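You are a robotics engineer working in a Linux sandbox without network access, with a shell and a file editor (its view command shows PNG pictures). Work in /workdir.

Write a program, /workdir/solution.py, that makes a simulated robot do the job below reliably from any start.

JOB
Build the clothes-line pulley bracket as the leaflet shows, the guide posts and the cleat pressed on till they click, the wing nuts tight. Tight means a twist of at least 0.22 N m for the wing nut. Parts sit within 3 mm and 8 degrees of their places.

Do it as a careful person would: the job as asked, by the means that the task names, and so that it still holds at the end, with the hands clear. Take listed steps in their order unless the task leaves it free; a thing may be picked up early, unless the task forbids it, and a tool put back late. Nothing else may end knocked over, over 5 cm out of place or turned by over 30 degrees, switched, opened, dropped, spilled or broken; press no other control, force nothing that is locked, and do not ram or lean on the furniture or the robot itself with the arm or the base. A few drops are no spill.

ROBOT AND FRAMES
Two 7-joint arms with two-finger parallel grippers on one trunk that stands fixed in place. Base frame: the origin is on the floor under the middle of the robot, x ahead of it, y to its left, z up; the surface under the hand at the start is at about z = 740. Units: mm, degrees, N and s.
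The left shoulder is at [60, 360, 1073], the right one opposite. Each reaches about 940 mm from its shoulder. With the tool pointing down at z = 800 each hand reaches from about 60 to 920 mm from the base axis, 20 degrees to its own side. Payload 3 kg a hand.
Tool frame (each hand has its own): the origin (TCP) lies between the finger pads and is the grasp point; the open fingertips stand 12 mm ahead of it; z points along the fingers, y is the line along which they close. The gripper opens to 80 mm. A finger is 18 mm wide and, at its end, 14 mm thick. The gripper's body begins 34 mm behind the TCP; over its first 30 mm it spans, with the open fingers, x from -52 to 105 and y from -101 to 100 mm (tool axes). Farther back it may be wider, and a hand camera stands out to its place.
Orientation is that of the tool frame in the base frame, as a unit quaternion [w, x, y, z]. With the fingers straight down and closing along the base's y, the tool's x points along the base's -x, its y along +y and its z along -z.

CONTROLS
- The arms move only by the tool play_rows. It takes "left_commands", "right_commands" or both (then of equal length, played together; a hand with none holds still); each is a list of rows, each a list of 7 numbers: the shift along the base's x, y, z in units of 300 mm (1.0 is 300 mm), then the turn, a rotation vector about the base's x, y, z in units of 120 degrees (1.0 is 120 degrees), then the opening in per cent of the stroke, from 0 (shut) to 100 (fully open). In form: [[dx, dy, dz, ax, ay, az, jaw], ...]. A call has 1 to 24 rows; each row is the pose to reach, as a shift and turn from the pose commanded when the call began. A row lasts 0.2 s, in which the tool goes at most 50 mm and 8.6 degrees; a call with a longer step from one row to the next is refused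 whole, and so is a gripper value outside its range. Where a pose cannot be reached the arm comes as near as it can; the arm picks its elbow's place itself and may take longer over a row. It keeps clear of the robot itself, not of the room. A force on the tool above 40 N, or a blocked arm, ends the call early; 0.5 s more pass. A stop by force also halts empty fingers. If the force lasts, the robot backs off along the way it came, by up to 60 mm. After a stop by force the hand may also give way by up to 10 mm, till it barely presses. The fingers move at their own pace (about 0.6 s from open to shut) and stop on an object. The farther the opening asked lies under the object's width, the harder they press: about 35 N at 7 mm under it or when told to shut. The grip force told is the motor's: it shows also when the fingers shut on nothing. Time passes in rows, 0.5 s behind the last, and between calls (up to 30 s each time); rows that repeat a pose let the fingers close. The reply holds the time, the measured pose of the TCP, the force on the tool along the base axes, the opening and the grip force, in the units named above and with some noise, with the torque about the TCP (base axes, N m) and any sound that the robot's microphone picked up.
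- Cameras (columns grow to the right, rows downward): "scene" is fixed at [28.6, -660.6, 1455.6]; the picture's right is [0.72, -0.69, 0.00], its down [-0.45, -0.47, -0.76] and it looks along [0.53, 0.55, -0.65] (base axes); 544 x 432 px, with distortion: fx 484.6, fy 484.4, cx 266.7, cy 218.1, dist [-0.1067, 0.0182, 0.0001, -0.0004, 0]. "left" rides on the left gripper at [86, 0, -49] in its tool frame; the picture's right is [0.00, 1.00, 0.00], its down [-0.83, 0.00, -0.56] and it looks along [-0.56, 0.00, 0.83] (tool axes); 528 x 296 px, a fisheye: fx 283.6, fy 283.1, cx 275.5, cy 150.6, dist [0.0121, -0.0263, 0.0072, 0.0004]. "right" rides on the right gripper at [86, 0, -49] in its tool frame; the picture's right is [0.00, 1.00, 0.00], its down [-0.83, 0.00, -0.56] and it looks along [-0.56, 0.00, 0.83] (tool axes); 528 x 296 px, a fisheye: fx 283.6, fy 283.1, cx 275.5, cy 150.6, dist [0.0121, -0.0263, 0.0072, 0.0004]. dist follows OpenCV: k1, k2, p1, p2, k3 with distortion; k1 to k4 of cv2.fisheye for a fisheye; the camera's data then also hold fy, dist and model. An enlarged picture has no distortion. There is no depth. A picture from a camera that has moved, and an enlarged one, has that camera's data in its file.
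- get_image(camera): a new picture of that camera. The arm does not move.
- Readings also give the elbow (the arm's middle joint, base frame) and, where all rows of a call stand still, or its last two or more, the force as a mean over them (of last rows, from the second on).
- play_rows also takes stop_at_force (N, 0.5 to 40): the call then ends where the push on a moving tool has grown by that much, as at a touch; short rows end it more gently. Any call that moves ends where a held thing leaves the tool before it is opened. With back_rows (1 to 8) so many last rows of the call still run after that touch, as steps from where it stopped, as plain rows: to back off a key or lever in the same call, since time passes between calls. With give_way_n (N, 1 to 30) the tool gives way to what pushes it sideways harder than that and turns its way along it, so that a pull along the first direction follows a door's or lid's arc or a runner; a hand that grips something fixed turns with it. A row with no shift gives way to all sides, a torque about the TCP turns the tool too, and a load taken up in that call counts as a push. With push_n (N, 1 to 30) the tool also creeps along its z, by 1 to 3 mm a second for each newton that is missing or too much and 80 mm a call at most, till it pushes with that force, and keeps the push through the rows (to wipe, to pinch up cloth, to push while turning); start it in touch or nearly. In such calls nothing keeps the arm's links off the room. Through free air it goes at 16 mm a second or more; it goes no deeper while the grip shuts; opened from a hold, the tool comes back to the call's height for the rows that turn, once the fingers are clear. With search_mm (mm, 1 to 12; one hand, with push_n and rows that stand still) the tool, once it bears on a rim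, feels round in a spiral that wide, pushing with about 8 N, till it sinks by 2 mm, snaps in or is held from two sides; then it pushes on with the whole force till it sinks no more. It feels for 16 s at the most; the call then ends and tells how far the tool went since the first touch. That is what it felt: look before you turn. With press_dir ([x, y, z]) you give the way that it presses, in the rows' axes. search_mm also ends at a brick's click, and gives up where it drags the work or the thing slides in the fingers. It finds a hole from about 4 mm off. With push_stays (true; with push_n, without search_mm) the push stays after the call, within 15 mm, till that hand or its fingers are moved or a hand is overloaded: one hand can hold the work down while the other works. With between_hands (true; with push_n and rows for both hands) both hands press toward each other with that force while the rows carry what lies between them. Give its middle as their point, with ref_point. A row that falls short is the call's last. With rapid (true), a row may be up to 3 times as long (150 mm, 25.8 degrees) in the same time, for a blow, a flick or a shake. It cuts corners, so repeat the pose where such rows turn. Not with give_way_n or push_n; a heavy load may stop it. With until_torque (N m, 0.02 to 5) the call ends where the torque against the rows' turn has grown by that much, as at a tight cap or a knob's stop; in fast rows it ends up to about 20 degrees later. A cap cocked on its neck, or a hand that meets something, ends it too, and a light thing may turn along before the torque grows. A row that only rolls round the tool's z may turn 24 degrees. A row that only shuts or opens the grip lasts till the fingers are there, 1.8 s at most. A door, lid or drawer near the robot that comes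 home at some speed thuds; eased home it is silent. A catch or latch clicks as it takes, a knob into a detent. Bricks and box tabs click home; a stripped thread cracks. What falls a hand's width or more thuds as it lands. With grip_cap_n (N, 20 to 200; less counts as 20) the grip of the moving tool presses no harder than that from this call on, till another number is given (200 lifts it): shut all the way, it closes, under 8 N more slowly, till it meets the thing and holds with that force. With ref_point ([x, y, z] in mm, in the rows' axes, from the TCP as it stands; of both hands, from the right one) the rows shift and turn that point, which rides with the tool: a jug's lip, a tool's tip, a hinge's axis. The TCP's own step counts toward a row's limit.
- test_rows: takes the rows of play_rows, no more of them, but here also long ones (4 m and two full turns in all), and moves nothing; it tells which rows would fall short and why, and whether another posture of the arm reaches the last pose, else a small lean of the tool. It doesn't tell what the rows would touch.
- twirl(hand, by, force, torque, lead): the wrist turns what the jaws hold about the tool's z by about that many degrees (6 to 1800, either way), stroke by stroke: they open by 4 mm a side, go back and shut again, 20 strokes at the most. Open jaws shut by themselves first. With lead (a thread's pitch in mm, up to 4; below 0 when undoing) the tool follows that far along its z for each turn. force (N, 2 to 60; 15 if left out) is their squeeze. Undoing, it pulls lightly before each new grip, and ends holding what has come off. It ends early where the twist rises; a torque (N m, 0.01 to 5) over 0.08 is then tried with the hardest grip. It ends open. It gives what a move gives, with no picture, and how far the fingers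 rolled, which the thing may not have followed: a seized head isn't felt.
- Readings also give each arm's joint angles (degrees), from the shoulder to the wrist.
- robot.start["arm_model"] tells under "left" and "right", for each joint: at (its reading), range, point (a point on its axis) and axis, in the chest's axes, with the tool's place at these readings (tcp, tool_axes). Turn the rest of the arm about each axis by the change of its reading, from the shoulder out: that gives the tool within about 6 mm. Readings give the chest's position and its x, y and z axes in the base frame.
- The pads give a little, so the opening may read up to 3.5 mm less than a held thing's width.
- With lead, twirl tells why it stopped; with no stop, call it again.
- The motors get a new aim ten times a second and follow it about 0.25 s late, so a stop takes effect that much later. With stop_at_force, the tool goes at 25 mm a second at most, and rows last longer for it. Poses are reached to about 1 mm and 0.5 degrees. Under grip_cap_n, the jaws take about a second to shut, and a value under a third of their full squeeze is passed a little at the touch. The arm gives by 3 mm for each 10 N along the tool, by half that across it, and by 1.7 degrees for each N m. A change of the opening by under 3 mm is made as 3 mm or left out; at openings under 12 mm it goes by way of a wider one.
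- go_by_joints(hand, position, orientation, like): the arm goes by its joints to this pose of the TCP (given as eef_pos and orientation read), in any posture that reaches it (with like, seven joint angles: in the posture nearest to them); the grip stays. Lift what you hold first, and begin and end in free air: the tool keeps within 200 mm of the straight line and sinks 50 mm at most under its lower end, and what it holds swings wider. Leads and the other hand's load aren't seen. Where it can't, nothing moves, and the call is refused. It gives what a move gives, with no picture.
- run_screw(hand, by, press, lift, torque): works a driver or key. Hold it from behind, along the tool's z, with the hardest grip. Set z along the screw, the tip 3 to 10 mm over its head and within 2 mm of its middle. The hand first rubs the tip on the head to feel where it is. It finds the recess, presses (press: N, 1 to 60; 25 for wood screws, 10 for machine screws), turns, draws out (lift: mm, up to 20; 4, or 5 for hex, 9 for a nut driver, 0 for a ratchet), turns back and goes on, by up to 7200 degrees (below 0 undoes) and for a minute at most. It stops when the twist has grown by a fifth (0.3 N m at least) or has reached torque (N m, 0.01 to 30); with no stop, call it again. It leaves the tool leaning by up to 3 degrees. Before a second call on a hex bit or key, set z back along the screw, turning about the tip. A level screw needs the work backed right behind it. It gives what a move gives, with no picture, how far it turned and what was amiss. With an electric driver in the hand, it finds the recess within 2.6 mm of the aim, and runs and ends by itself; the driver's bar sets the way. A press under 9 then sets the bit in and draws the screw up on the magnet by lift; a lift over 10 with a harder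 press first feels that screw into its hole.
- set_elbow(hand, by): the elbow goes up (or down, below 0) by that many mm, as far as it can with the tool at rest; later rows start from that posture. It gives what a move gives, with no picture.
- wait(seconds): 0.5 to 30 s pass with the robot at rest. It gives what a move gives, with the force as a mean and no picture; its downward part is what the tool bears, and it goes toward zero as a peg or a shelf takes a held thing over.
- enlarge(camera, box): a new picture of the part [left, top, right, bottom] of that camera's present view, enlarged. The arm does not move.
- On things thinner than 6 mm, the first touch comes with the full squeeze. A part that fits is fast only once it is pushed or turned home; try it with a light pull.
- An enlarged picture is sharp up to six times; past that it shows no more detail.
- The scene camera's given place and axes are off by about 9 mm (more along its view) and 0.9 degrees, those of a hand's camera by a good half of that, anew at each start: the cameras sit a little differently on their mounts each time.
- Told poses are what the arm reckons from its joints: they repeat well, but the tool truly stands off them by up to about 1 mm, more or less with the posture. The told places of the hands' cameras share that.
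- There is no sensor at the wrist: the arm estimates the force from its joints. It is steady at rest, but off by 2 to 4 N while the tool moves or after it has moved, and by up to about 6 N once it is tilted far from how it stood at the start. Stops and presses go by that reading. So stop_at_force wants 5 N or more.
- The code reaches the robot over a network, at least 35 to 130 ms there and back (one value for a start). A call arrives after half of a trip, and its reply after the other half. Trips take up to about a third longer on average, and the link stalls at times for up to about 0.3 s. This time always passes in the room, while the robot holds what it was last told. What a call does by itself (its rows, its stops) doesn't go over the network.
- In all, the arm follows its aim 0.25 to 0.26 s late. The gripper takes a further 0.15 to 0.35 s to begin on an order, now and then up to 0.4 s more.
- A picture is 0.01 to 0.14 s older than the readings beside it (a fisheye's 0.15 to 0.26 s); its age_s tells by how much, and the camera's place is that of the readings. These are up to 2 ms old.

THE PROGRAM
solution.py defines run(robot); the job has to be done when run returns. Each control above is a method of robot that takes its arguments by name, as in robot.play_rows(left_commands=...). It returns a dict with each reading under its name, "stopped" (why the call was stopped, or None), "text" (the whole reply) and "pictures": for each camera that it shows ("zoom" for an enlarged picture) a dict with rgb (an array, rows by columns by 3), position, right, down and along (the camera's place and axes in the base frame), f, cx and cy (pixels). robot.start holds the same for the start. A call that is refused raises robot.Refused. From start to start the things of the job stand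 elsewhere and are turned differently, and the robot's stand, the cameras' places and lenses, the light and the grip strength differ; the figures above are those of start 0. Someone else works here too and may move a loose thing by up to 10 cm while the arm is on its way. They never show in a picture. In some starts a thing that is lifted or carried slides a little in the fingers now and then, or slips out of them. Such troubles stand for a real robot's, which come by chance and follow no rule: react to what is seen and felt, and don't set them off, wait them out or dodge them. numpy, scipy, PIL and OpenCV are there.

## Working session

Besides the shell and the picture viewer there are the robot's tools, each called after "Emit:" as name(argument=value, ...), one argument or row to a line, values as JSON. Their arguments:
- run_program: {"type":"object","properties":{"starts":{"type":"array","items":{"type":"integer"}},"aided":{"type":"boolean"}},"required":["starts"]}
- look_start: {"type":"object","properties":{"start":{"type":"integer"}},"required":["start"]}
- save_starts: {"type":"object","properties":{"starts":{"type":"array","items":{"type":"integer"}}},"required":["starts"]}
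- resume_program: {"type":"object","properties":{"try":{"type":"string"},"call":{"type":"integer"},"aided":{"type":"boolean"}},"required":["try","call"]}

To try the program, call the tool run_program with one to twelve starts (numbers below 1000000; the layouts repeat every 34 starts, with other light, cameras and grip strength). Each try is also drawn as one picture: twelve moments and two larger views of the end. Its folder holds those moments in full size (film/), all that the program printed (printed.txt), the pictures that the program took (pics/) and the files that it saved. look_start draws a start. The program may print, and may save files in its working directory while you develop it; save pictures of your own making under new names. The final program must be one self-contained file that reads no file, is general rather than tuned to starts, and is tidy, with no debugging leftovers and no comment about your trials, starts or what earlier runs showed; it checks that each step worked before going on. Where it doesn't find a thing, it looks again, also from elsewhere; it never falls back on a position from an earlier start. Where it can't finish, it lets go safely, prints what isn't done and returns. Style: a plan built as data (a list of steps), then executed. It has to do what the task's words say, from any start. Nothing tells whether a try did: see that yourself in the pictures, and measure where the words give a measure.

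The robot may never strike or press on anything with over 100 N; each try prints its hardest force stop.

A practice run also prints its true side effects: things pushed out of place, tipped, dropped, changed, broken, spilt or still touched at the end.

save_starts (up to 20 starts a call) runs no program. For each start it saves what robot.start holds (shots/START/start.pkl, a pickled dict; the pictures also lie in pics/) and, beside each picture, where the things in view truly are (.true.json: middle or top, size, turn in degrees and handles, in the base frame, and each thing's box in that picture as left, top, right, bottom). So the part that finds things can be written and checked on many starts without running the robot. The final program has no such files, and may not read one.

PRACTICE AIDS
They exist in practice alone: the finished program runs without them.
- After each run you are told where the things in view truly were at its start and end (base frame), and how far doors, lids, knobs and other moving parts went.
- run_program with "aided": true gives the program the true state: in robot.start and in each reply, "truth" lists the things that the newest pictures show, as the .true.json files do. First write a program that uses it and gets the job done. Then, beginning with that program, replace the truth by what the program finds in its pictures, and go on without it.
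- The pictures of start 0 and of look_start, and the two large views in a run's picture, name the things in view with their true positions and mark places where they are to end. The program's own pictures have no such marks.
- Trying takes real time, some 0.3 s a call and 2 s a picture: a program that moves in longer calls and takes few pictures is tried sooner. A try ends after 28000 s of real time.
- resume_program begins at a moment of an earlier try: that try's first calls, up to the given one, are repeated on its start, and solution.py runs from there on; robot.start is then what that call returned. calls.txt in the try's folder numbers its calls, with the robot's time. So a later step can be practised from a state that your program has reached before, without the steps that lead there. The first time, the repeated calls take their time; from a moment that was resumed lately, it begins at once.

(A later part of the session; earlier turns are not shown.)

Emit:
run_program(
  starts=[0,2,3,9,11,12,14,15],
  aided=true,
)

```text
start 0: the program ran to its end; ended at 39 s after 31 calls; force stops 0; side effects: none; picture: runs/008_start0/film.png
truly, at the start (base frame, mm): pulley bracket arm middle [492.0, -14.0, 771.0], turned -93.0 degrees; keeper bar middle [619.0, 44.0, 758.0], turned -106.0 degrees; flanged bush middle [405.0, -185.0, 751.0], turned -95.0 degrees; line pulley middle [723.0, 162.0, 748.0], turned 140.0 degrees; flanged bush middle [624.0, -189.0, 751.0], turned -86.0 degrees; line pulley middle [337.0, 192.0, 748.0], turned 87.0 degrees; flanged bush middle [797.0, -433.0, 751.0], turned -66.0 degrees; line pulley middle [653.0, 336.0, 748.0], turned -107.0 degrees; flanged bush middle [391.0, -375.0, 751.0], turned -71.0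 degrees; line pulley middle [873.0, 294.0, 748.0], turned 84.0 degrees; wing nut middle [663.0, -358.0, 748.0], turned 154.0 degrees; wing nut middle [665.0, -151.0, 748.0], turned -180.0 degrees; wing nut middle [712.0, -240.0, 748.0], turned 169.0 degrees; wing nut middle [527.0, -379.0, 748.0], turned 92.0 degrees; guide post middle [459.0, 269.0, 747.0], turned -34.0 degrees; guide post middle [768.0, 360.0, 747.0], turned 127.0 degrees
truly, at the end (base frame, mm): pulley bracket arm middle [492.0, -14.0, 771.0], turned -93.0 degrees; keeper bar middle [619.0, 44.0, 758.0], turned -106.0 degrees; flanged bush middle [405.0, -185.0, 751.0], turned -95.0 degrees; line pulley middle [723.0, 162.0, 748.0], turned 140.0 degrees; flanged bush middle [624.0, -189.0, 751.0], turned -86.0 degrees; line pulley middle [337.0, 192.0, 748.0], turned 87.0 degrees; flanged bush middle [797.0, -433.0, 751.0], turned -66.0 degrees; line pulley middle [653.0, 336.0, 748.0], turned -107.0 degrees; flanged bush middle [391.0, -375.0, 751.0], turned -71.0 degrees; line pulley middle [873.0, 294.0, 748.0], turned 84.0 degrees; wing nut middle [663.0, -358.0, 748.0], turned 154.0 degrees; wing nut middle [665.0, -151.0, 748.0], turned -180.0 degrees; wing nut middle [712.0, -240.0, 748.0], turned 169.0 degrees; wing nut middle [527.0, -379.0, 748.0], turned 92.0 degrees; guide post middle [459.0, 269.0, 747.0], turned -34.0 degrees; guide post middle [768.0, 360.0, 747.0], turned 127.0 degrees
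[{'name': 'pulley bracket arm', 'centre': [492.0, -14.0, 771.0], 'size': [398.0, 100.0, 62.0], 'yaw': -93.0, 'tilt': 0, 'foot_top_z': [740.0, 802.0]}, {'name': 'keeper bar', 'centre': [619.0, 44.0, 758.0], 'size': [280.0, 25.0, 8.0], 'yaw': -106.0, 'tilt': 0, 'foot_top_z': [754.0, 762.0]}, {'name': 'flanged bush', 'centre': [405.0, -185.0, 751.0], 'size': [22.0, 21.0, 22.0], 'yaw': -95.0, 'tilt': 0, 'foot_top_z': [740.0, 762.0]}, {'name': 'line pulley', 'centre': [723.0, 162.0, 748.0], 'size': [52.0, 52.0, 17.0], 'yaw': 140.0, 'tilt': 0, 'foot_top_z': [740.0, 757.0]}, {'name': 'flanged bush', 'centre': [624.0, -189.0, 751.0], 'size': [22.0, 21.0, 22.0], 'yaw': -86.0, 'tilt': 0, 'foot_top_z': [740.0, 762.0]}, {'name': 'line pulley', 'centre': [337.0, 192.0, 748.0], 'size': [52.0, 52.0, 17.0], 'yaw': 87.0, 'tilt': 0, 'foot_top_z': [740.0, 757.0]}, {'name': 'flanged bush', 'centre': [797.0, -433.0, 751.0], 'size': [22.0, 21.0, 22.0], 'yaw': -66.0, 'tilt': 0, 'foot_top_z': [740.0, 762.0]}, {'name': 'line pulley', 'centre': [653.0, 336.0, 748.0], 'size': [52.0, 52.0, 17.0], 'yaw': -107.0, 'tilt': 0, 'foot_top_z': [740.0, 757.0]}, {'name': 'flanged bush', 'centre': [391.0, -375.0, 751.0], 'size': [22.0, 21.0, 22.0], 'yaw': -71.0, 'tilt': 0, 'foot_top_z': [740.0, 762.0]}, {'name': 'line pulley', 'centre': [873.0, 294.0, 748.0], 'size': [52.0, 52.0, 17.0], 'yaw': 84.0, 'tilt': 0, 'foot_top_z': [740.0, 757.0]}, {'name': 'wing nut', 'centre': [663.0, -358.0, 748.0], 'size': [40.0, 16.0, 21.0], 'yaw': 154.0, 'tilt': 90, 'foot_top_z': [740.0, 756.0]}, {'name': 'wing nut', 'centre': [665.0, -151.0, 748.0], 'size': [40.0, 16.0, 21.0], 'yaw': -180.0, 'tilt': 90, 'foot_top_z': [740.0, 756.0]}, {'name': 'wing nut', 'centre': [712.0, -240.0, 748.0], 'size': [40.0, 16.0, 21.0], 'yaw': 169.0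, 'tilt': 90, 'foot_top_z': [740.0, 756.0]}, {'name': 'wing nut', 'centre': [527.0, -379.0, 748.0], 'size': [40.0, 16.0, 21.0], 'yaw': 92.0, 'tilt': 90, 'foot_top_z': [740.0, 756.0]}, {'name': 'guide post', 'centre': [459.0, 269.0, 747.0], 'size': [14.0, 14.0, 21.0], 'yaw': -34.0, 'tilt': 89, 'foot_top_z': [740.0, 754.0]}, {'name': 'guide post', 'centre': [768.0, 360.0, 747.0], 'size': [14.0, 14.0, 21.0], 'yaw': 127.0, 'tilt': 89, 'foot_top_z': [740.0, 754.0]}]
SURVEY left
SURVEY left
SURVEY left
SURVEY left
CAL left 7.4
CAL left 10.7
CAL left 15.2
CAL left 17.3
SURVEY right
SURVEY right
SURVEY right
SURVEY right
CAL right 26.2
CAL right 29.5
CAL right 33.9
CAL right 36.0

start 2: the program ran to its end; ended at 38 s after 31 calls; force stops 0; side effects: none; picture: runs/008_start2/film.png
truly, at the start (base frame, mm): pulley bracket arm middle [541.0, -72.0, 771.0], turned -87.0 degrees; keeper bar middle [661.0, -22.0, 758.0], turned -91.0 degrees; flanged bush middle [616.0, -339.0, 751.0], turned -158.0 degrees; line pulley middle [481.0, 234.0, 748.0], turned -110.0 degrees; flanged bush middle [402.0, -344.0, 751.0], turned -144.0 degrees; line pulley middle [592.0, 263.0, 748.0], turned 67.0 degrees; flanged bush middle [754.0, 31.0, 751.0], turned 94.0 degrees; line pulley middle [556.0, 383.0, 748.0], turned 118.0 degrees; flanged bush middle [680.0, -320.0, 751.0], turned 14.0 degrees; line pulley middle [849.0, 237.0, 748.0], turned -106.0 degrees; wing nut middle [756.0, -382.0, 748.0], turned 177.0 degrees; wing nut middle [851.0, -326.0, 748.0], turned 73.0 degrees; wing nut middle [746.0, -29.0, 748.0], turned 24.0 degrees; wing nut middle [671.0, -414.0, 748.0], turned -23.0 degrees; guide post middle [607.0, 198.0, 747.0], turned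 169.0 degrees; guide post middle [736.0, 310.0, 747.0], turned -114.0 degrees
truly, at the end (base frame, mm): pulley bracket arm middle [541.0, -72.0, 771.0], turned -87.0 degrees; keeper bar middle [661.0, -22.0, 758.0], turned -91.0 degrees; flanged bush middle [616.0, -339.0, 751.0], turned -158.0 degrees; line pulley middle [481.0, 234.0, 748.0], turned -110.0 degrees; flanged bush middle [402.0, -344.0, 751.0], turned -144.0 degrees; line pulley middle [592.0, 263.0, 748.0], turned 67.0 degrees; flanged bush middle [754.0, 31.0, 751.0], turned 94.0 degrees; line pulley middle [556.0, 383.0, 748.0], turned 118.0 degrees; flanged bush middle [680.0, -320.0, 751.0], turned 14.0 degrees; line pulley middle [849.0, 237.0, 748.0], turned -106.0 degrees; wing nut middle [756.0, -382.0, 748.0], turned 177.0 degrees; wing nut middle [851.0, -326.0, 748.0], turned 73.0 degrees; wing nut middle [746.0, -29.0, 748.0], turned 24.0 degrees; wing nut middle [671.0, -414.0, 748.0], turned -23.0 degrees; guide post middle [607.0, 198.0, 747.0], turned 169.0 degrees; guide post middle [736.0, 310.0, 747.0], turned -114.0 degrees
[{'name': 'pulley bracket arm', 'centre': [541.0, -72.0, 771.0], 'size': [398.0, 100.0, 62.0], 'yaw': -87.0, 'tilt': 0, 'foot_top_z': [740.0, 802.0]}, {'name': 'keeper bar', 'centre': [661.0, -22.0, 758.0], 'size': [280.0, 25.0, 8.0], 'yaw': -91.0, 'tilt': 0, 'foot_top_z': [754.0, 762.0]}, {'name': 'flanged bush', 'centre': [616.0, -339.0, 751.0], 'size': [22.0, 21.0, 22.0], 'yaw': -158.0, 'tilt': 0, 'foot_top_z': [740.0, 762.0]}, {'name': 'line pulley', 'centre': [481.0, 234.0, 748.0], 'size': [52.0, 52.0, 17.0], 'yaw': -110.0, 'tilt': 0, 'foot_top_z': [740.0, 757.0]}, {'name': 'flanged bush', 'centre': [402.0, -344.0, 751.0], 'size': [22.0, 21.0, 22.0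], 'yaw': -144.0, 'tilt': 0, 'foot_top_z': [740.0, 762.0]}, {'name': 'line pulley', 'centre': [592.0, 263.0, 748.0], 'size': [52.0, 52.0, 17.0], 'yaw': 67.0, 'tilt': 0, 'foot_top_z': [740.0, 757.0]}, {'name': 'flanged bush', 'centre': [754.0, 31.0, 751.0], 'size': [22.0, 21.0, 22.0], 'yaw': 94.0, 'tilt': 0, 'foot_top_z': [740.0, 762.0]}, {'name': 'line pulley', 'centre': [556.0, 383.0, 748.0], 'size': [52.0, 52.0, 17.0], 'yaw': 118.0, 'tilt': 0, 'foot_top_z': [740.0, 757.0]}, {'name': 'flanged bush', 'centre': [680.0, -320.0, 751.0], 'size': [22.0, 21.0, 22.0], 'yaw': 14.0, 'tilt': 0, 'foot_top_z': [740.0, 762.0]}, {'name': 'line pulley', 'centre': [849.0, 237.0, 748.0], 'size': [52.0, 52.0, 17.0], 'yaw': -106.0, 'tilt': 0, 'foot_top_z': [740.0, 757.0]}, {'name': 'wing nut', 'centre': [756.0, -382.0, 748.0], 'size': [40.0, 16.0, 21.0], 'yaw': 177.0, 'tilt': 90, 'foot_top_z': [740.0, 756.0]}, {'name': 'wing nut', 'centre': [851.0, -326.0, 748.0], 'size': [40.0, 16.0, 21.0], 'yaw': 73.0, 'tilt': 90, 'foot_top_z': [740.0, 756.0]}, {'name': 'wing nut', 'centre': [746.0, -29.0, 748.0], 'size': [40.0, 16.0, 21.0], 'yaw': 24.0, 'tilt': 90, 'foot_top_z': [740.0, 756.0]}, {'name': 'wing nut', 'centre': [671.0, -414.0, 748.0], 'size': [40.0, 16.0, 21.0], 'yaw': -23.0, 'tilt': 90, 'foot_top_z': [740.0, 756.0]}, {'name': 'guide post', 'centre': [607.0, 198.0, 747.0], 'size': [14.0, 14.0, 21.0], 'yaw': 169.0, 'tilt': 89, 'foot_top_z': [740.0, 754.0]}, {'name': 'guide post', 'centre': [736.0, 310.0, 747.0], 'size': [14.0, 14.0, 21.0], 'yaw': -114.0, 'tilt': 89, 'foot_top_z': [740.0, 754.0]}]
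SURVEY left
SURVEY left
SURVEY left
SURVEY left
CAL left 6.9
CAL left 10.2
CAL left 14.6
CAL left 16.6
SURVEY right
SURVEY right
SURVEY right
SURVEY right
CAL right 25.3
CAL right 28.5
CAL right 32.9
CAL right 34.9

start 3: the program ran to its end; ended at 38 s after 31 calls; force stops 0; side effects: none; picture: runs/008_start3/film.png
truly, at the start (base frame, mm): pulley bracket arm middle [475.0, 138.0, 771.0], turned 94.0 degrees; keeper bar middle [618.0, 110.0, 758.0], turned -105.0 degrees; flanged bush middle [522.0, -150.0, 751.0], turned 107.0 degrees; line pulley middle [827.0, 445.0, 748.0], turned -147.0 degrees; flanged bush middle [759.0, -139.0, 751.0], turned -21.0 degrees; line pulley middle [617.0, 482.0, 748.0], turned -148.0 degrees; flanged bush middle [699.0, 53.0, 751.0], turned -85.0 degrees; line pulley middle [634.0, 333.0, 748.0], turned -165.0 degrees; flanged bush middle [477.0, -174.0, 751.0], turned -174.0 degrees; line pulley middle [427.0, 423.0, 748.0], turned 40.0 degrees; wing nut middle [856.0, -140.0, 748.0], turned -87.0 degrees; wing nut middle [663.0, -129.0, 748.0], turned -145.0 degrees; wing nut middle [579.0, -115.0, 748.0], turned 152.0 degrees; wing nut middle [709.0, -19.0, 748.0], turned 29.0 degrees; guide post middle [542.0, 567.0, 747.0], turned -34.0 degrees; guide post middle [713.0, 312.0, 747.0], turned -28.0 degrees
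truly, at the end (base frame, mm): pulley bracket arm middle [475.0, 138.0, 771.0], turned 94.0 degrees; keeper bar middle [618.0, 110.0, 758.0], turned -105.0 degrees; flanged bush middle [522.0, -150.0, 751.0], turned 107.0 degrees; line pulley middle [827.0, 445.0, 748.0], turned -147.0 degrees; flanged bush middle [759.0, -139.0, 751.0], turned -21.0 degrees; line pulley middle [617.0, 482.0, 748.0], turned -148.0 degrees; flanged bush middle [699.0, 53.0, 751.0], turned -85.0 degrees; line pulley middle [634.0, 333.0, 748.0], turned -165.0 degrees; flanged bush middle [477.0, -174.0, 751.0], turned -174.0 degrees; line pulley middle [427.0, 423.0, 748.0], turned 40.0 degrees; wing nut middle [856.0, -140.0, 748.0], turned -87.0 degrees; wing nut middle [663.0, -129.0, 748.0], turned -145.0 degrees; wing nut middle [579.0, -115.0, 748.0], turned 152.0 degrees; wing nut middle [709.0, -19.0, 748.0], turned 29.0 degrees; guide post middle [542.0, 567.0, 747.0], turned -34.0 degrees; guide post middle [713.0, 312.0, 747.0], turned -28.0 degrees
[{'name': 'pulley bracket arm', 'centre': [475.0, 138.0, 771.0], 'size': [398.0, 100.0, 62.0], 'yaw': 94.0, 'tilt': 0, 'foot_top_z': [740.0, 802.0]}, {'name': 'keeper bar', 'centre': [618.0, 110.0, 758.0], 'size': [280.0, 25.0, 8.0], 'yaw': -105.0, 'tilt': 0, 'foot_top_z': [754.0, 762.0]}, {'name': 'flanged bush', 'centre': [522.0, -150.0, 751.0], 'size': [22.0, 21.0, 22.0], 'yaw': 107.0, 'tilt': 0, 'foot_top_z': [740.0, 762.0]}, {'name': 'line pulley', 'centre': [827.0, 445.0, 748.0], 'size': [52.0, 52.0, 17.0], 'yaw': -147.0, 'tilt': 0, 'foot_top_z': [740.0, 757.0]}, {'name': 'flanged bush', 'centre': [759.0, -139.0, 751.0], 'size': [22.0, 21.0, 22.0], 'yaw': -21.0, 'tilt': 0, 'foot_top_z': [740.0, 762.0]}, {'name': 'line pulley',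 'centre': [617.0, 482.0, 748.0], 'size': [52.0, 52.0, 17.0], 'yaw': -148.0, 'tilt': 0, 'foot_top_z': [740.0, 757.0]}, {'name': 'flanged bush', 'centre': [699.0, 53.0, 751.0], 'size': [22.0, 21.0, 22.0], 'yaw': -85.0, 'tilt': 0, 'foot_top_z': [740.0, 762.0]}, {'name': 'line pulley', 'centre': [634.0, 333.0, 748.0], 'size': [52.0, 52.0, 17.0], 'yaw': -165.0, 'tilt': 0, 'foot_top_z': [740.0, 757.0]}, {'name': 'flanged bush', 'centre': [477.0, -174.0, 751.0], 'size': [22.0, 21.0, 22.0], 'yaw': -174.0, 'tilt': 0, 'foot_top_z': [740.0, 762.0]}, {'name': 'line pulley', 'centre': [427.0, 423.0, 748.0], 'size': [52.0, 52.0, 17.0], 'yaw': 40.0, 'tilt': 0, 'foot_top_z': [740.0, 757.0]}, {'name': 'wing nut', 'centre': [856.0, -140.0, 748.0], 'size': [40.0, 16.0, 21.0], 'yaw': -87.0, 'tilt': 90, 'foot_top_z': [740.0, 756.0]}, {'name': 'wing nut', 'centre': [663.0, -129.0, 748.0], 'size': [40.0, 16.0, 21.0], 'yaw': -145.0, 'tilt': 90, 'foot_top_z': [740.0, 756.0]}, {'name': 'wing nut', 'centre': [579.0, -115.0, 748.0], 'size': [40.0, 16.0, 21.0], 'yaw': 152.0, 'tilt': 90, 'foot_top_z': [740.0, 756.0]}, {'name': 'wing nut', 'centre': [709.0, -19.0, 748.0], 'size': [40.0, 16.0, 21.0], 'yaw': 29.0, 'tilt': 90, 'foot_top_z': [740.0, 756.0]}, {'name': 'guide post', 'centre': [542.0, 567.0, 747.0], 'size': [14.0, 14.0, 21.0], 'yaw': -34.0, 'tilt': 89, 'foot_top_z': [740.0, 754.0]}, {'name': 'guide post', 'centre': [713.0, 312.0, 747.0], 'size': [14.0, 14.0, 21.0], 'yaw': -28.0, 'tilt': 89, 'foot_top_z': [740.0, 754.0]}]
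SURVEY left
SURVEY left
SURVEY left
SURVEY left
CAL left 7.3
CAL left 10.5
CAL left 15.0
CAL left 17.1
SURVEY right
SURVEY right
SURVEY right
SURVEY right
CAL right 25.3
CAL right 28.4
CAL right 32.7
CAL right 34.6

start 9: the program ran to its end; ended at 38 s after 31 calls; force stops 0; side effects: none; picture: runs/008_start9/film.png
truly, at the start (base frame, mm): pulley bracket arm middle [441.0, 135.0, 771.0], turned 121.0 degrees; keeper bar middle [670.0, 23.0, 758.0], turned -77.0 degrees; flanged bush middle [756.0, -210.0, 751.0], turned 16.0 degrees; line pulley middle [889.0, 340.0, 748.0], turned -131.0 degrees; flanged bush middle [533.0, -92.0, 751.0], turned 101.0 degrees; line pulley middle [731.0, 262.0, 748.0], turned 155.0 degrees; flanged bush middle [762.0, -95.0, 751.0], turned -103.0 degrees; line pulley middle [452.0, 411.0, 748.0], turned -27.0 degrees; flanged bush middle [644.0, -223.0, 751.0], turned 130.0 degrees; line pulley middle [644.0, 322.0, 748.0], turned 103.0 degrees; wing nut middle [758.0, 182.0, 748.0], turned 60.0 degrees; wing nut middle [464.0, -259.0, 748.0], turned 78.0 degrees; wing nut middle [755.0, -6.0, 748.0], turned -33.0 degrees; wing nut middle [711.0, -306.0, 748.0], turned 74.0 degrees; guide post middle [634.0, 262.0, 747.0], turned -52.0 degrees; guide post middle [708.0, 501.0, 747.0], turned -74.0 degrees
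truly, at the end (base frame, mm): pulley bracket arm middle [441.0, 135.0, 771.0], turned 121.0 degrees; keeper bar middle [670.0, 23.0, 758.0], turned -77.0 degrees; flanged bush middle [756.0, -210.0, 751.0], turned 16.0 degrees; line pulley middle [889.0, 340.0, 748.0], turned -131.0 degrees; flanged bush middle [533.0, -92.0, 751.0], turned 101.0 degrees; line pulley middle [731.0, 262.0, 748.0], turned 155.0 degrees; flanged bush middle [762.0, -95.0, 751.0], turned -103.0 degrees; line pulley middle [452.0, 411.0, 748.0], turned -27.0 degrees; flanged bush middle [644.0, -223.0, 751.0], turned 130.0 degrees; line pulley middle [644.0, 322.0, 748.0], turned 103.0 degrees; wing nut middle [758.0, 182.0, 748.0], turned 60.0 degrees; wing nut middle [464.0, -259.0, 748.0], turned 78.0 degrees; wing nut middle [755.0, -6.0, 748.0], turned -33.0 degrees; wing nut middle [711.0, -306.0, 748.0], turned 74.0 degrees; guide post middle [634.0, 262.0, 747.0], turned -52.0 degrees; guide post middle [708.0, 501.0, 747.0], turned -74.0 degrees
[{'name': 'pulley bracket arm', 'centre': [441.0, 135.0, 771.0], 'size': [398.0, 100.0, 62.0], 'yaw': 121.0, 'tilt': 0, 'foot_top_z': [740.0, 802.0]}, {'name': 'keeper bar', 'centre': [670.0, 23.0, 758.0], 'size': [280.0, 25.0, 8.0], 'yaw': -77.0, 'tilt': 0, 'foot_top_z': [754.0, 762.0]}, {'name': 'flanged bush', 'centre': [756.0, -210.0, 751.0], 'size': [22.0, 21.0, 22.0], 'yaw': 16.0, 'tilt': 0, 'foot_top_z': [740.0, 762.0]}, {'name': 'line pulley', 'centre': [889.0, 340.0, 748.0], 'size': [52.0, 52.0, 17.0], 'yaw': -131.0, 'tilt': 0, 'foot_top_z': [740.0, 757.0]}, {'name': 'flanged bush', 'centre': [533.0, -92.0, 751.0], 'size': [22.0, 21.0, 22.0], 'yaw': 101.0, 'tilt': 0, 'foot_top_z': [740.0, 762.0]}, {'name': 'line pulley', 'centre':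 [731.0, 262.0, 748.0], 'size': [52.0, 52.0, 17.0], 'yaw': 155.0, 'tilt': 0, 'foot_top_z': [740.0, 757.0]}, {'name': 'flanged bush', 'centre': [762.0, -95.0, 751.0], 'size': [22.0, 21.0, 22.0], 'yaw': -103.0, 'tilt': 0, 'foot_top_z': [740.0, 762.0]}, {'name': 'line pulley', 'centre': [452.0, 411.0, 748.0], 'size': [52.0, 52.0, 17.0], 'yaw': -27.0, 'tilt': 0, 'foot_top_z': [740.0, 757.0]}, {'name': 'flanged bush', 'centre': [644.0, -223.0, 751.0], 'size': [22.0, 21.0, 22.0], 'yaw': 130.0, 'tilt': 0, 'foot_top_z': [740.0, 762.0]}, {'name': 'line pulley', 'centre': [644.0, 322.0, 748.0], 'size': [52.0, 52.0, 17.0], 'yaw': 103.0, 'tilt': 0, 'foot_top_z': [740.0, 757.0]}, {'name': 'wing nut', 'centre': [758.0, 182.0, 748.0], 'size': [40.0, 16.0, 21.0], 'yaw': 60.0, 'tilt': 90, 'foot_top_z': [740.0, 756.0]}, {'name': 'wing nut', 'centre': [464.0, -259.0, 748.0], 'size': [40.0, 16.0, 21.0], 'yaw': 78.0, 'tilt': 90, 'foot_top_z': [740.0, 756.0]}, {'name': 'wing nut', 'centre': [755.0, -6.0, 748.0], 'size': [40.0, 16.0, 21.0], 'yaw': -33.0, 'tilt': 90, 'foot_top_z': [740.0, 756.0]}, {'name': 'wing nut', 'centre': [711.0, -306.0, 748.0], 'size': [40.0, 16.0, 21.0], 'yaw': 74.0, 'tilt': 90, 'foot_top_z': [740.0, 756.0]}, {'name': 'guide post', 'centre': [634.0, 262.0, 747.0], 'size': [14.0, 14.0, 21.0], 'yaw': -52.0, 'tilt': 89, 'foot_top_z': [740.0, 754.0]}, {'name': 'guide post', 'centre': [708.0, 501.0, 747.0], 'size': [14.0, 14.0, 21.0], 'yaw': -74.0, 'tilt': 89, 'foot_top_z': [740.0, 754.0]}]
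SURVEY left
SURVEY left
SURVEY left
SURVEY left
CAL left 6.9
CAL left 10.1
CAL left 14.4
CAL left 16.4
SURVEY right
SURVEY right
SURVEY right
SURVEY right
CAL right 25.4
CAL right 28.5
CAL right 32.9
CAL right 34.9

start 11: the program ran to its end; ended at 42 s after 31 calls; force stops 0; side effects: none; picture: runs/008_start11/film.png
truly, at the start (base frame, mm): pulley bracket arm middle [645.0, 1.0, 771.0], turned -90.0 degrees; keeper bar middle [748.0, -10.0, 758.0], turned -91.0 degrees; flanged bush middle [742.0, -222.0, 751.0], turned -4.0 degrees; line pulley middle [593.0, 336.0, 748.0], turned 122.0 degrees; flanged bush middle [878.0, -275.0, 751.0], turned -100.0 degrees; line pulley middle [846.0, 270.0, 748.0], turned -128.0 degrees; flanged bush middle [520.0, -371.0, 751.0], turned 41.0 degrees; line pulley middle [941.0, 419.0, 748.0], turned 147.0 degrees; flanged bush middle [729.0, -303.0, 751.0], turned -42.0 degrees; line pulley middle [827.0, 28.0, 748.0], turned 67.0 degrees; wing nut middle [802.0, -341.0, 748.0], turned -38.0 degrees; wing nut middle [502.0, -82.0, 748.0], turned 154.0 degrees; wing nut middle [655.0, -236.0, 748.0], turned 161.0 degrees; wing nut middle [749.0, -362.0, 748.0], turned -71.0 degrees; guide post middle [836.0, 206.0, 747.0], turned -86.0 degrees; guide post middle [546.0, 87.0, 747.0], turned -100.0 degrees
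truly, at the end (base frame, mm): pulley bracket arm middle [645.0, 1.0, 771.0], turned -90.0 degrees; keeper bar middle [748.0, -10.0, 758.0], turned -91.0 degrees; flanged bush middle [742.0, -222.0, 751.0], turned -4.0 degrees; line pulley middle [593.0, 336.0, 748.0], turned 122.0 degrees; flanged bush middle [878.0, -275.0, 751.0], turned -100.0 degrees; line pulley middle [846.0, 270.0, 748.0], turned -128.0 degrees; flanged bush middle [520.0, -371.0, 751.0], turned 41.0 degrees; line pulley middle [941.0, 419.0, 748.0], turned 147.0 degrees; flanged bush middle [729.0, -303.0, 751.0], turned -42.0 degrees; line pulley middle [827.0, 28.0, 748.0], turned 67.0 degrees; wing nut middle [802.0, -341.0, 748.0], turned -38.0 degrees; wing nut middle [502.0, -82.0, 748.0], turned 154.0 degrees; wing nut middle [655.0, -236.0, 748.0], turned 161.0 degrees; wing nut middle [749.0, -362.0, 748.0], turned -71.0 degrees; guide post middle [836.0, 206.0, 747.0], turned -86.0 degrees; guide post middle [546.0, 87.0, 747.0], turned -100.0 degrees
[{'name': 'pulley bracket arm', 'centre': [645.0, 1.0, 771.0], 'size': [398.0, 100.0, 62.0], 'yaw': -90.0, 'tilt': 0, 'foot_top_z': [740.0, 802.0]}, {'name': 'keeper bar', 'centre': [748.0, -10.0, 758.0], 'size': [280.0, 25.0, 8.0], 'yaw': -91.0, 'tilt': 0, 'foot_top_z': [754.0, 762.0]}, {'name': 'flanged bush', 'centre': [742.0, -222.0, 751.0], 'size': [22.0, 21.0, 22.0], 'yaw': -4.0, 'tilt': 0, 'foot_top_z': [740.0, 762.0]}, {'name': 'line pulley', 'centre': [593.0, 336.0, 748.0], 'size': [52.0, 52.0, 17.0], 'yaw': 122.0, 'tilt': 0, 'foot_top_z': [740.0, 757.0]}, {'name': 'flanged bush', 'centre': [878.0, -275.0, 751.0], 'size': [22.0, 21.0, 22.0], 'yaw': -100.0, 'tilt': 0, 'foot_top_z': [740.0, 762.0]}, {'name': 'line pulley', 'centre':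 [846.0, 270.0, 748.0], 'size': [52.0, 52.0, 17.0], 'yaw': -128.0, 'tilt': 0, 'foot_top_z': [740.0, 757.0]}, {'name': 'flanged bush', 'centre': [520.0, -371.0, 751.0], 'size': [22.0, 21.0, 22.0], 'yaw': 41.0, 'tilt': 0, 'foot_top_z': [740.0, 762.0]}, {'name': 'line pulley', 'centre': [941.0, 419.0, 748.0], 'size': [52.0, 52.0, 17.0], 'yaw': 147.0, 'tilt': 0, 'foot_top_z': [740.0, 757.0]}, {'name': 'flanged bush', 'centre': [729.0, -303.0, 751.0], 'size': [22.0, 21.0, 22.0], 'yaw': -42.0, 'tilt': 0, 'foot_top_z': [740.0, 762.0]}, {'name': 'line pulley', 'centre': [827.0, 28.0, 748.0], 'size': [52.0, 52.0, 17.0], 'yaw': 67.0, 'tilt': 0, 'foot_top_z': [740.0, 757.0]}, {'name': 'wing nut', 'centre': [802.0, -341.0, 748.0], 'size': [40.0, 16.0, 21.0], 'yaw': -38.0, 'tilt': 90, 'foot_top_z': [740.0, 756.0]}, {'name': 'wing nut', 'centre': [502.0, -82.0, 748.0], 'size': [40.0, 16.0, 21.0], 'yaw': 154.0, 'tilt': 90, 'foot_top_z': [740.0, 756.0]}, {'name': 'wing nut', 'centre': [655.0, -236.0, 748.0], 'size': [40.0, 16.0, 21.0], 'yaw': 161.0, 'tilt': 90, 'foot_top_z': [740.0, 756.0]}, {'name': 'wing nut', 'centre': [749.0, -362.0, 748.0], 'size': [40.0, 16.0, 21.0], 'yaw': -71.0, 'tilt': 90, 'foot_top_z': [740.0, 756.0]}, {'name': 'guide post', 'centre': [836.0, 206.0, 747.0], 'size': [14.0, 14.0, 21.0], 'yaw': -86.0, 'tilt': 89, 'foot_top_z': [740.0, 754.0]}, {'name': 'guide post', 'centre': [546.0, 87.0, 747.0], 'size': [14.0, 14.0, 21.0], 'yaw': -100.0, 'tilt': 89, 'foot_top_z': [740.0, 754.0]}]
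SURVEY left
SURVEY left
SURVEY left
SURVEY left
CAL left 8.1
CAL left 12.0
CAL left 16.5
CAL left 18.5
SURVEY right
SURVEY right
SURVEY right
SURVEY right
CAL right 29.2
CAL right 32.4
CAL right 36.8
CAL right 38.9

start 12: the program ran to its end; ended at 40 s after 31 calls; force stops 0; side effects: none; picture: runs/008_start12/film.png
truly, at the start (base frame, mm): pulley bracket arm middle [591.0, -31.0, 771.0], turned -94.0 degrees; keeper bar middle [702.0, 19.0, 758.0], turned -90.0 degrees; flanged bush middle [366.0, -126.0, 751.0], turned -52.0 degrees; line pulley middle [771.0, 272.0, 748.0], turned 20.0 degrees; flanged bush middle [639.0, -385.0, 751.0], turned -77.0 degrees; line pulley middle [732.0, 363.0, 748.0], turned 179.0 degrees; flanged bush middle [804.0, -27.0, 751.0], turned -107.0 degrees; line pulley middle [809.0, 414.0, 748.0], turned 66.0 degrees; flanged bush middle [521.0, -339.0, 751.0], turned -124.0 degrees; line pulley middle [514.0, 220.0, 748.0], turned 76.0 degrees; wing nut middle [814.0, -321.0, 748.0], turned 179.0 degrees; wing nut middle [898.0, -390.0, 748.0], turned -90.0 degrees; wing nut middle [765.0, -263.0, 748.0], turned 56.0 degrees; wing nut middle [719.0, -185.0, 748.0], turned -8.0 degrees; guide post middle [760.0, -108.0, 747.0], turned 175.0 degrees; guide post middle [579.0, 204.0, 747.0], turned 116.0 degrees
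truly, at the end (base frame, mm): pulley bracket arm middle [591.0, -31.0, 771.0], turned -94.0 degrees; keeper bar middle [702.0, 19.0, 758.0], turned -90.0 degrees; flanged bush middle [366.0, -126.0, 751.0], turned -52.0 degrees; line pulley middle [771.0, 272.0, 748.0], turned 20.0 degrees; flanged bush middle [639.0, -385.0, 751.0], turned -77.0 degrees; line pulley middle [732.0, 363.0, 748.0], turned 179.0 degrees; flanged bush middle [804.0, -27.0, 751.0], turned -107.0 degrees; line pulley middle [809.0, 414.0, 748.0], turned 66.0 degrees; flanged bush middle [521.0, -339.0, 751.0], turned -124.0 degrees; line pulley middle [514.0, 220.0, 748.0], turned 76.0 degrees; wing nut middle [814.0, -321.0, 748.0], turned 179.0 degrees; wing nut middle [898.0, -390.0, 748.0], turned -90.0 degrees; wing nut middle [765.0, -263.0, 748.0], turned 56.0 degrees; wing nut middle [719.0, -185.0, 748.0], turned -8.0 degrees; guide post middle [760.0, -108.0, 747.0], turned 175.0 degrees; guide post middle [579.0, 204.0, 747.0], turned 116.0 degrees
[{'name': 'pulley bracket arm', 'centre': [591.0, -31.0, 771.0], 'size': [398.0, 100.0, 62.0], 'yaw': -94.0, 'tilt': 0, 'foot_top_z': [740.0, 802.0]}, {'name': 'keeper bar', 'centre': [702.0, 19.0, 758.0], 'size': [280.0, 25.0, 8.0], 'yaw': -90.0, 'tilt': 0, 'foot_top_z': [754.0, 762.0]}, {'name': 'flanged bush', 'centre': [366.0, -126.0, 751.0], 'size': [22.0, 21.0, 22.0], 'yaw': -52.0, 'tilt': 0, 'foot_top_z': [740.0, 762.0]}, {'name': 'line pulley', 'centre': [771.0, 272.0, 748.0], 'size': [52.0, 52.0, 17.0], 'yaw': 20.0, 'tilt': 0, 'foot_top_z': [740.0, 757.0]}, {'name': 'flanged bush', 'centre': [639.0, -385.0, 751.0], 'size': [22.0, 21.0, 22.0], 'yaw': -77.0, 'tilt': 0, 'foot_top_z': [740.0, 762.0]}, {'name': 'line pulley', 'centre':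 [732.0, 363.0, 748.0], 'size': [52.0, 52.0, 17.0], 'yaw': 179.0, 'tilt': 0, 'foot_top_z': [740.0, 757.0]}, {'name': 'flanged bush', 'centre': [804.0, -27.0, 751.0], 'size': [22.0, 21.0, 22.0], 'yaw': -107.0, 'tilt': 0, 'foot_top_z': [740.0, 762.0]}, {'name': 'line pulley', 'centre': [809.0, 414.0, 748.0], 'size': [52.0, 52.0, 17.0], 'yaw': 66.0, 'tilt': 0, 'foot_top_z': [740.0, 757.0]}, {'name': 'flanged bush', 'centre': [521.0, -339.0, 751.0], 'size': [22.0, 21.0, 22.0], 'yaw': -124.0, 'tilt': 0, 'foot_top_z': [740.0, 762.0]}, {'name': 'line pulley', 'centre': [514.0, 220.0, 748.0], 'size': [52.0, 52.0, 17.0], 'yaw': 76.0, 'tilt': 0, 'foot_top_z': [740.0, 757.0]}, {'name': 'wing nut', 'centre': [814.0, -321.0, 748.0], 'size': [40.0, 16.0, 21.0], 'yaw': 179.0, 'tilt': 90, 'foot_top_z': [740.0, 756.0]}, {'name': 'wing nut', 'centre': [898.0, -390.0, 748.0], 'size': [40.0, 16.0, 21.0], 'yaw': -90.0, 'tilt': 90, 'foot_top_z': [740.0, 756.0]}, {'name': 'wing nut', 'centre': [765.0, -263.0, 748.0], 'size': [40.0, 16.0, 21.0], 'yaw': 56.0, 'tilt': 90, 'foot_top_z': [740.0, 756.0]}, {'name': 'wing nut', 'centre': [719.0, -185.0, 748.0], 'size': [40.0, 16.0, 21.0], 'yaw': -8.0, 'tilt': 90, 'foot_top_z': [740.0, 756.0]}, {'name': 'guide post', 'centre': [760.0, -108.0, 747.0], 'size': [14.0, 14.0, 21.0], 'yaw': 175.0, 'tilt': 89, 'foot_top_z': [740.0, 754.0]}, {'name': 'guide post', 'centre': [579.0, 204.0, 747.0], 'size': [14.0, 14.0, 21.0], 'yaw': 116.0, 'tilt': 89, 'foot_top_z': [740.0, 754.0]}]
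SURVEY left
SURVEY left
SURVEY left
SURVEY left
CAL left 6.9
CAL left 10.2
CAL left 14.6
CAL left 16.7
SURVEY right
SURVEY right
SURVEY right
SURVEY right
CAL right 26.3
CAL right 30.3
CAL right 34.8
CAL right 36.8

start 14: the program ran to its end; ended at 40 s after 31 calls; force stops 0; side effects: none; picture: runs/008_start14/film.png
truly, at the start (base frame, mm): pulley bracket arm middle [448.0, 294.0, 771.0], turned -84.0 degrees; keeper bar middle [700.0, 100.0, 758.0], turned -90.0 degrees; flanged bush middle [696.0, -89.0, 751.0], turned -28.0 degrees; line pulley middle [774.0, 160.0, 748.0], turned 100.0 degrees; flanged bush middle [751.0, -87.0, 751.0], turned -112.0 degrees; line pulley middle [729.0, 514.0, 748.0], turned -86.0 degrees; flanged bush middle [480.0, -215.0, 751.0], turned 12.0 degrees; line pulley middle [577.0, 153.0, 748.0], turned 127.0 degrees; flanged bush middle [606.0, 7.0, 751.0], turned -122.0 degrees; line pulley middle [672.0, 320.0, 748.0], turned -5.0 degrees; wing nut middle [813.0, 23.0, 748.0], turned -110.0 degrees; wing nut middle [641.0, -66.0, 748.0], turned 172.0 degrees; wing nut middle [713.0, -186.0, 748.0], turned -116.0 degrees; wing nut middle [787.0, 84.0, 748.0], turned 16.0 degrees; guide post middle [856.0, 360.0, 747.0], turned -122.0 degrees; guide post middle [727.0, 400.0, 747.0], turned -52.0 degrees
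truly, at the end (base frame, mm): pulley bracket arm middle [448.0, 294.0, 771.0], turned -84.0 degrees; keeper bar middle [700.0, 100.0, 758.0], turned -90.0 degrees; flanged bush middle [696.0, -89.0, 751.0], turned -28.0 degrees; line pulley middle [774.0, 160.0, 748.0], turned 100.0 degrees; flanged bush middle [751.0, -87.0, 751.0], turned -112.0 degrees; line pulley middle [729.0, 514.0, 748.0], turned -86.0 degrees; flanged bush middle [480.0, -215.0, 751.0], turned 12.0 degrees; line pulley middle [577.0, 153.0, 748.0], turned 127.0 degrees; flanged bush middle [606.0, 7.0, 751.0], turned -122.0 degrees; line pulley middle [672.0, 320.0, 748.0], turned -5.0 degrees; wing nut middle [813.0, 23.0, 748.0], turned -110.0 degrees; wing nut middle [641.0, -66.0, 748.0], turned 172.0 degrees; wing nut middle [713.0, -186.0, 748.0], turned -116.0 degrees; wing nut middle [787.0, 84.0, 748.0], turned 16.0 degrees; guide post middle [856.0, 360.0, 747.0], turned -122.0 degrees; guide post middle [727.0, 400.0, 747.0], turned -52.0 degrees
[{'name': 'pulley bracket arm', 'centre': [448.0, 294.0, 771.0], 'size': [398.0, 100.0, 62.0], 'yaw': -84.0, 'tilt': 0, 'foot_top_z': [740.0, 802.0]}, {'name': 'keeper bar', 'centre': [700.0, 100.0, 758.0], 'size': [280.0, 25.0, 8.0], 'yaw': -90.0, 'tilt': 0, 'foot_top_z': [754.0, 762.0]}, {'name': 'flanged bush', 'centre': [696.0, -89.0, 751.0], 'size': [22.0, 21.0, 22.0], 'yaw': -28.0, 'tilt': 0, 'foot_top_z': [740.0, 762.0]}, {'name': 'line pulley', 'centre': [774.0, 160.0, 748.0], 'size': [52.0, 52.0, 17.0], 'yaw': 100.0, 'tilt': 0, 'foot_top_z': [740.0, 757.0]}, {'name': 'flanged bush', 'centre': [751.0, -87.0, 751.0], 'size': [22.0, 21.0, 22.0], 'yaw': -112.0, 'tilt': 0, 'foot_top_z': [740.0, 762.0]}, {'name': 'line pulley', 'centre':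 [729.0, 514.0, 748.0], 'size': [52.0, 52.0, 17.0], 'yaw': -86.0, 'tilt': 0, 'foot_top_z': [740.0, 757.0]}, {'name': 'flanged bush', 'centre': [480.0, -215.0, 751.0], 'size': [22.0, 21.0, 22.0], 'yaw': 12.0, 'tilt': 0, 'foot_top_z': [740.0, 762.0]}, {'name': 'line pulley', 'centre': [577.0, 153.0, 748.0], 'size': [52.0, 52.0, 17.0], 'yaw': 127.0, 'tilt': 0, 'foot_top_z': [740.0, 757.0]}, {'name': 'flanged bush', 'centre': [606.0, 7.0, 751.0], 'size': [22.0, 21.0, 22.0], 'yaw': -122.0, 'tilt': 0, 'foot_top_z': [740.0, 762.0]}, {'name': 'line pulley', 'centre': [672.0, 320.0, 748.0], 'size': [52.0, 52.0, 17.0], 'yaw': -5.0, 'tilt': 0, 'foot_top_z': [740.0, 757.0]}, {'name': 'wing nut', 'centre': [813.0, 23.0, 748.0], 'size': [40.0, 16.0, 21.0], 'yaw': -110.0, 'tilt': 90, 'foot_top_z': [740.0, 756.0]}, {'name': 'wing nut', 'centre': [641.0, -66.0, 748.0], 'size': [40.0, 16.0, 21.0], 'yaw': 172.0, 'tilt': 90, 'foot_top_z': [740.0, 756.0]}, {'name': 'wing nut', 'centre': [713.0, -186.0, 748.0], 'size': [40.0, 16.0, 21.0], 'yaw': -116.0, 'tilt': 90, 'foot_top_z': [740.0, 756.0]}, {'name': 'wing nut', 'centre': [787.0, 84.0, 748.0], 'size': [40.0, 16.0, 21.0], 'yaw': 16.0, 'tilt': 90, 'foot_top_z': [740.0, 756.0]}, {'name': 'guide post', 'centre': [856.0, 360.0, 747.0], 'size': [14.0, 14.0, 21.0], 'yaw': -122.0, 'tilt': 89, 'foot_top_z': [740.0, 754.0]}, {'name': 'guide post', 'centre': [727.0, 400.0, 747.0], 'size': [14.0, 14.0, 21.0], 'yaw': -52.0, 'tilt': 89, 'foot_top_z': [740.0, 754.0]}]
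SURVEY left
SURVEY left
SURVEY left
SURVEY left
CAL left 8.0
CAL left 11.2
CAL left 15.7
CAL left 17.8
SURVEY right
SURVEY right
SURVEY right
SURVEY right
CAL right 27.0
CAL right 30.3
CAL right 34.7
CAL right 36.8

start 15: the program ran to its end; ended at 39 s after 31 calls; force stops 0; side effects: none; picture: runs/008_start15/film.png
truly, at the start (base frame, mm): pulley bracket arm middle [420.0, 70.0, 771.0], turned 77.0 degrees; keeper bar middle [658.0, 60.0, 758.0], turned -86.0 degrees; flanged bush middle [750.0, 114.0, 751.0], turned -137.0 degrees; line pulley middle [646.0, 247.0, 748.0], turned -174.0 degrees; flanged bush middle [482.0, -292.0, 751.0], turned 150.0 degrees; line pulley middle [569.0, 202.0, 748.0], turned 162.0 degrees; flanged bush middle [581.0, -274.0, 751.0], turned 178.0 degrees; line pulley middle [415.0, 416.0, 748.0], turned -56.0 degrees; flanged bush middle [527.0, -220.0, 751.0], turned 64.0 degrees; line pulley middle [650.0, 466.0, 748.0], turned -146.0 degrees; wing nut middle [635.0, -282.0, 748.0], turned 39.0 degrees; wing nut middle [571.0, 9.0, 748.0], turned -24.0 degrees; wing nut middle [672.0, -168.0, 748.0], turned 141.0 degrees; wing nut middle [739.0, -288.0, 748.0], turned -167.0 degrees; guide post middle [611.0, 347.0, 747.0], turned 64.0 degrees; guide post middle [552.0, 58.0, 747.0], turned -49.0 degrees
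truly, at the end (base frame, mm): pulley bracket arm middle [420.0, 70.0, 771.0], turned 77.0 degrees; keeper bar middle [658.0, 60.0, 758.0], turned -86.0 degrees; flanged bush middle [750.0, 114.0, 751.0], turned -137.0 degrees; line pulley middle [646.0, 247.0, 748.0], turned -174.0 degrees; flanged bush middle [482.0, -292.0, 751.0], turned 150.0 degrees; line pulley middle [569.0, 202.0, 748.0], turned 162.0 degrees; flanged bush middle [581.0, -274.0, 751.0], turned 178.0 degrees; line pulley middle [415.0, 416.0, 748.0], turned -56.0 degrees; flanged bush middle [527.0, -220.0, 751.0], turned 64.0 degrees; line pulley middle [650.0, 466.0, 748.0], turned -146.0 degrees; wing nut middle [635.0, -282.0, 748.0], turned 39.0 degrees; wing nut middle [571.0, 9.0, 748.0], turned -24.0 degrees; wing nut middle [672.0, -168.0, 748.0], turned 141.0 degrees; wing nut middle [739.0, -288.0, 748.0], turned -167.0 degrees; guide post middle [611.0, 347.0, 747.0], turned 64.0 degrees; guide post middle [552.0, 58.0, 747.0], turned -49.0 degrees
[{'name': 'pulley bracket arm', 'centre': [420.0, 70.0, 771.0], 'size': [398.0, 100.0, 62.0], 'yaw': 77.0, 'tilt': 0, 'foot_top_z': [740.0, 802.0]}, {'name': 'keeper bar', 'centre': [658.0, 60.0, 758.0], 'size': [280.0, 25.0, 8.0], 'yaw': -86.0, 'tilt': 0, 'foot_top_z': [754.0, 762.0]}, {'name': 'flanged bush', 'centre': [750.0, 114.0, 751.0], 'size': [22.0, 21.0, 22.0], 'yaw': -137.0, 'tilt': 0, 'foot_top_z': [740.0, 762.0]}, {'name': 'line pulley', 'centre': [646.0, 247.0, 748.0], 'size': [52.0, 52.0, 17.0], 'yaw': -174.0, 'tilt': 0, 'foot_top_z': [740.0, 757.0]}, {'name': 'flanged bush', 'centre': [482.0, -292.0, 751.0], 'size': [22.0, 21.0, 22.0], 'yaw': 150.0, 'tilt': 0, 'foot_top_z': [740.0, 762.0]}, {'name': 'line pulley', 'centre':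 [569.0, 202.0, 748.0], 'size': [52.0, 52.0, 17.0], 'yaw': 162.0, 'tilt': 0, 'foot_top_z': [740.0, 757.0]}, {'name': 'flanged bush', 'centre': [581.0, -274.0, 751.0], 'size': [22.0, 21.0, 22.0], 'yaw': 178.0, 'tilt': 0, 'foot_top_z': [740.0, 762.0]}, {'name': 'line pulley', 'centre': [415.0, 416.0, 748.0], 'size': [52.0, 52.0, 17.0], 'yaw': -56.0, 'tilt': 0, 'foot_top_z': [740.0, 757.0]}, {'name': 'flanged bush', 'centre': [527.0, -220.0, 751.0], 'size': [22.0, 21.0, 22.0], 'yaw': 64.0, 'tilt': 0, 'foot_top_z': [740.0, 762.0]}, {'name': 'line pulley', 'centre': [650.0, 466.0, 748.0], 'size': [52.0, 52.0, 17.0], 'yaw': -146.0, 'tilt': 0, 'foot_top_z': [740.0, 757.0]}, {'name': 'wing nut', 'centre': [635.0, -282.0, 748.0], 'size': [40.0, 16.0, 21.0], 'yaw': 39.0, 'tilt': 90, 'foot_top_z': [740.0, 756.0]}, {'name': 'wing nut', 'centre': [571.0, 9.0, 748.0], 'size': [40.0, 16.0, 21.0], 'yaw': -24.0, 'tilt': 90, 'foot_top_z': [740.0, 756.0]}, {'name': 'wing nut', 'centre': [672.0, -168.0, 748.0], 'size': [40.0, 16.0, 21.0], 'yaw': 141.0, 'tilt': 90, 'foot_top_z': [740.0, 756.0]}, {'name': 'wing nut', 'centre': [739.0, -288.0, 748.0], 'size': [40.0, 16.0, 21.0], 'yaw': -167.0, 'tilt': 90, 'foot_top_z': [740.0, 756.0]}, {'name': 'guide post', 'centre': [611.0, 347.0, 747.0], 'size': [14.0, 14.0, 21.0], 'yaw': 64.0, 'tilt': 89, 'foot_top_z': [740.0, 754.0]}, {'name': 'guide post', 'centre': [552.0, 58.0, 747.0], 'size': [14.0, 14.0, 21.0], 'yaw': -49.0, 'tilt': 89, 'foot_top_z': [740.0, 754.0]}]
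SURVEY left
SURVEY left
SURVEY left
SURVEY left
CAL left 7.4
CAL left 10.7
CAL left 15.2
CAL left 17.4
SURVEY right
SURVEY right
SURVEY right
SURVEY right
CAL right 26.4
CAL right 29.6
CAL right 34.1
CAL right 36.1
```

```bash
cd /workdir; ls runs; grep -h "NOIK\|REF\|STOP\|Error" runs/00[89]*/printed.txt runs/01*/printed.txt
```

```text
003_start14
004_start0
005_start14
006_start0
007_start0
008_start0
008_start11
008_start12
008_start14
008_start15
008_start2
008_start3
008_start9grep: runs/01*/printed.txt: No such file or directory
```

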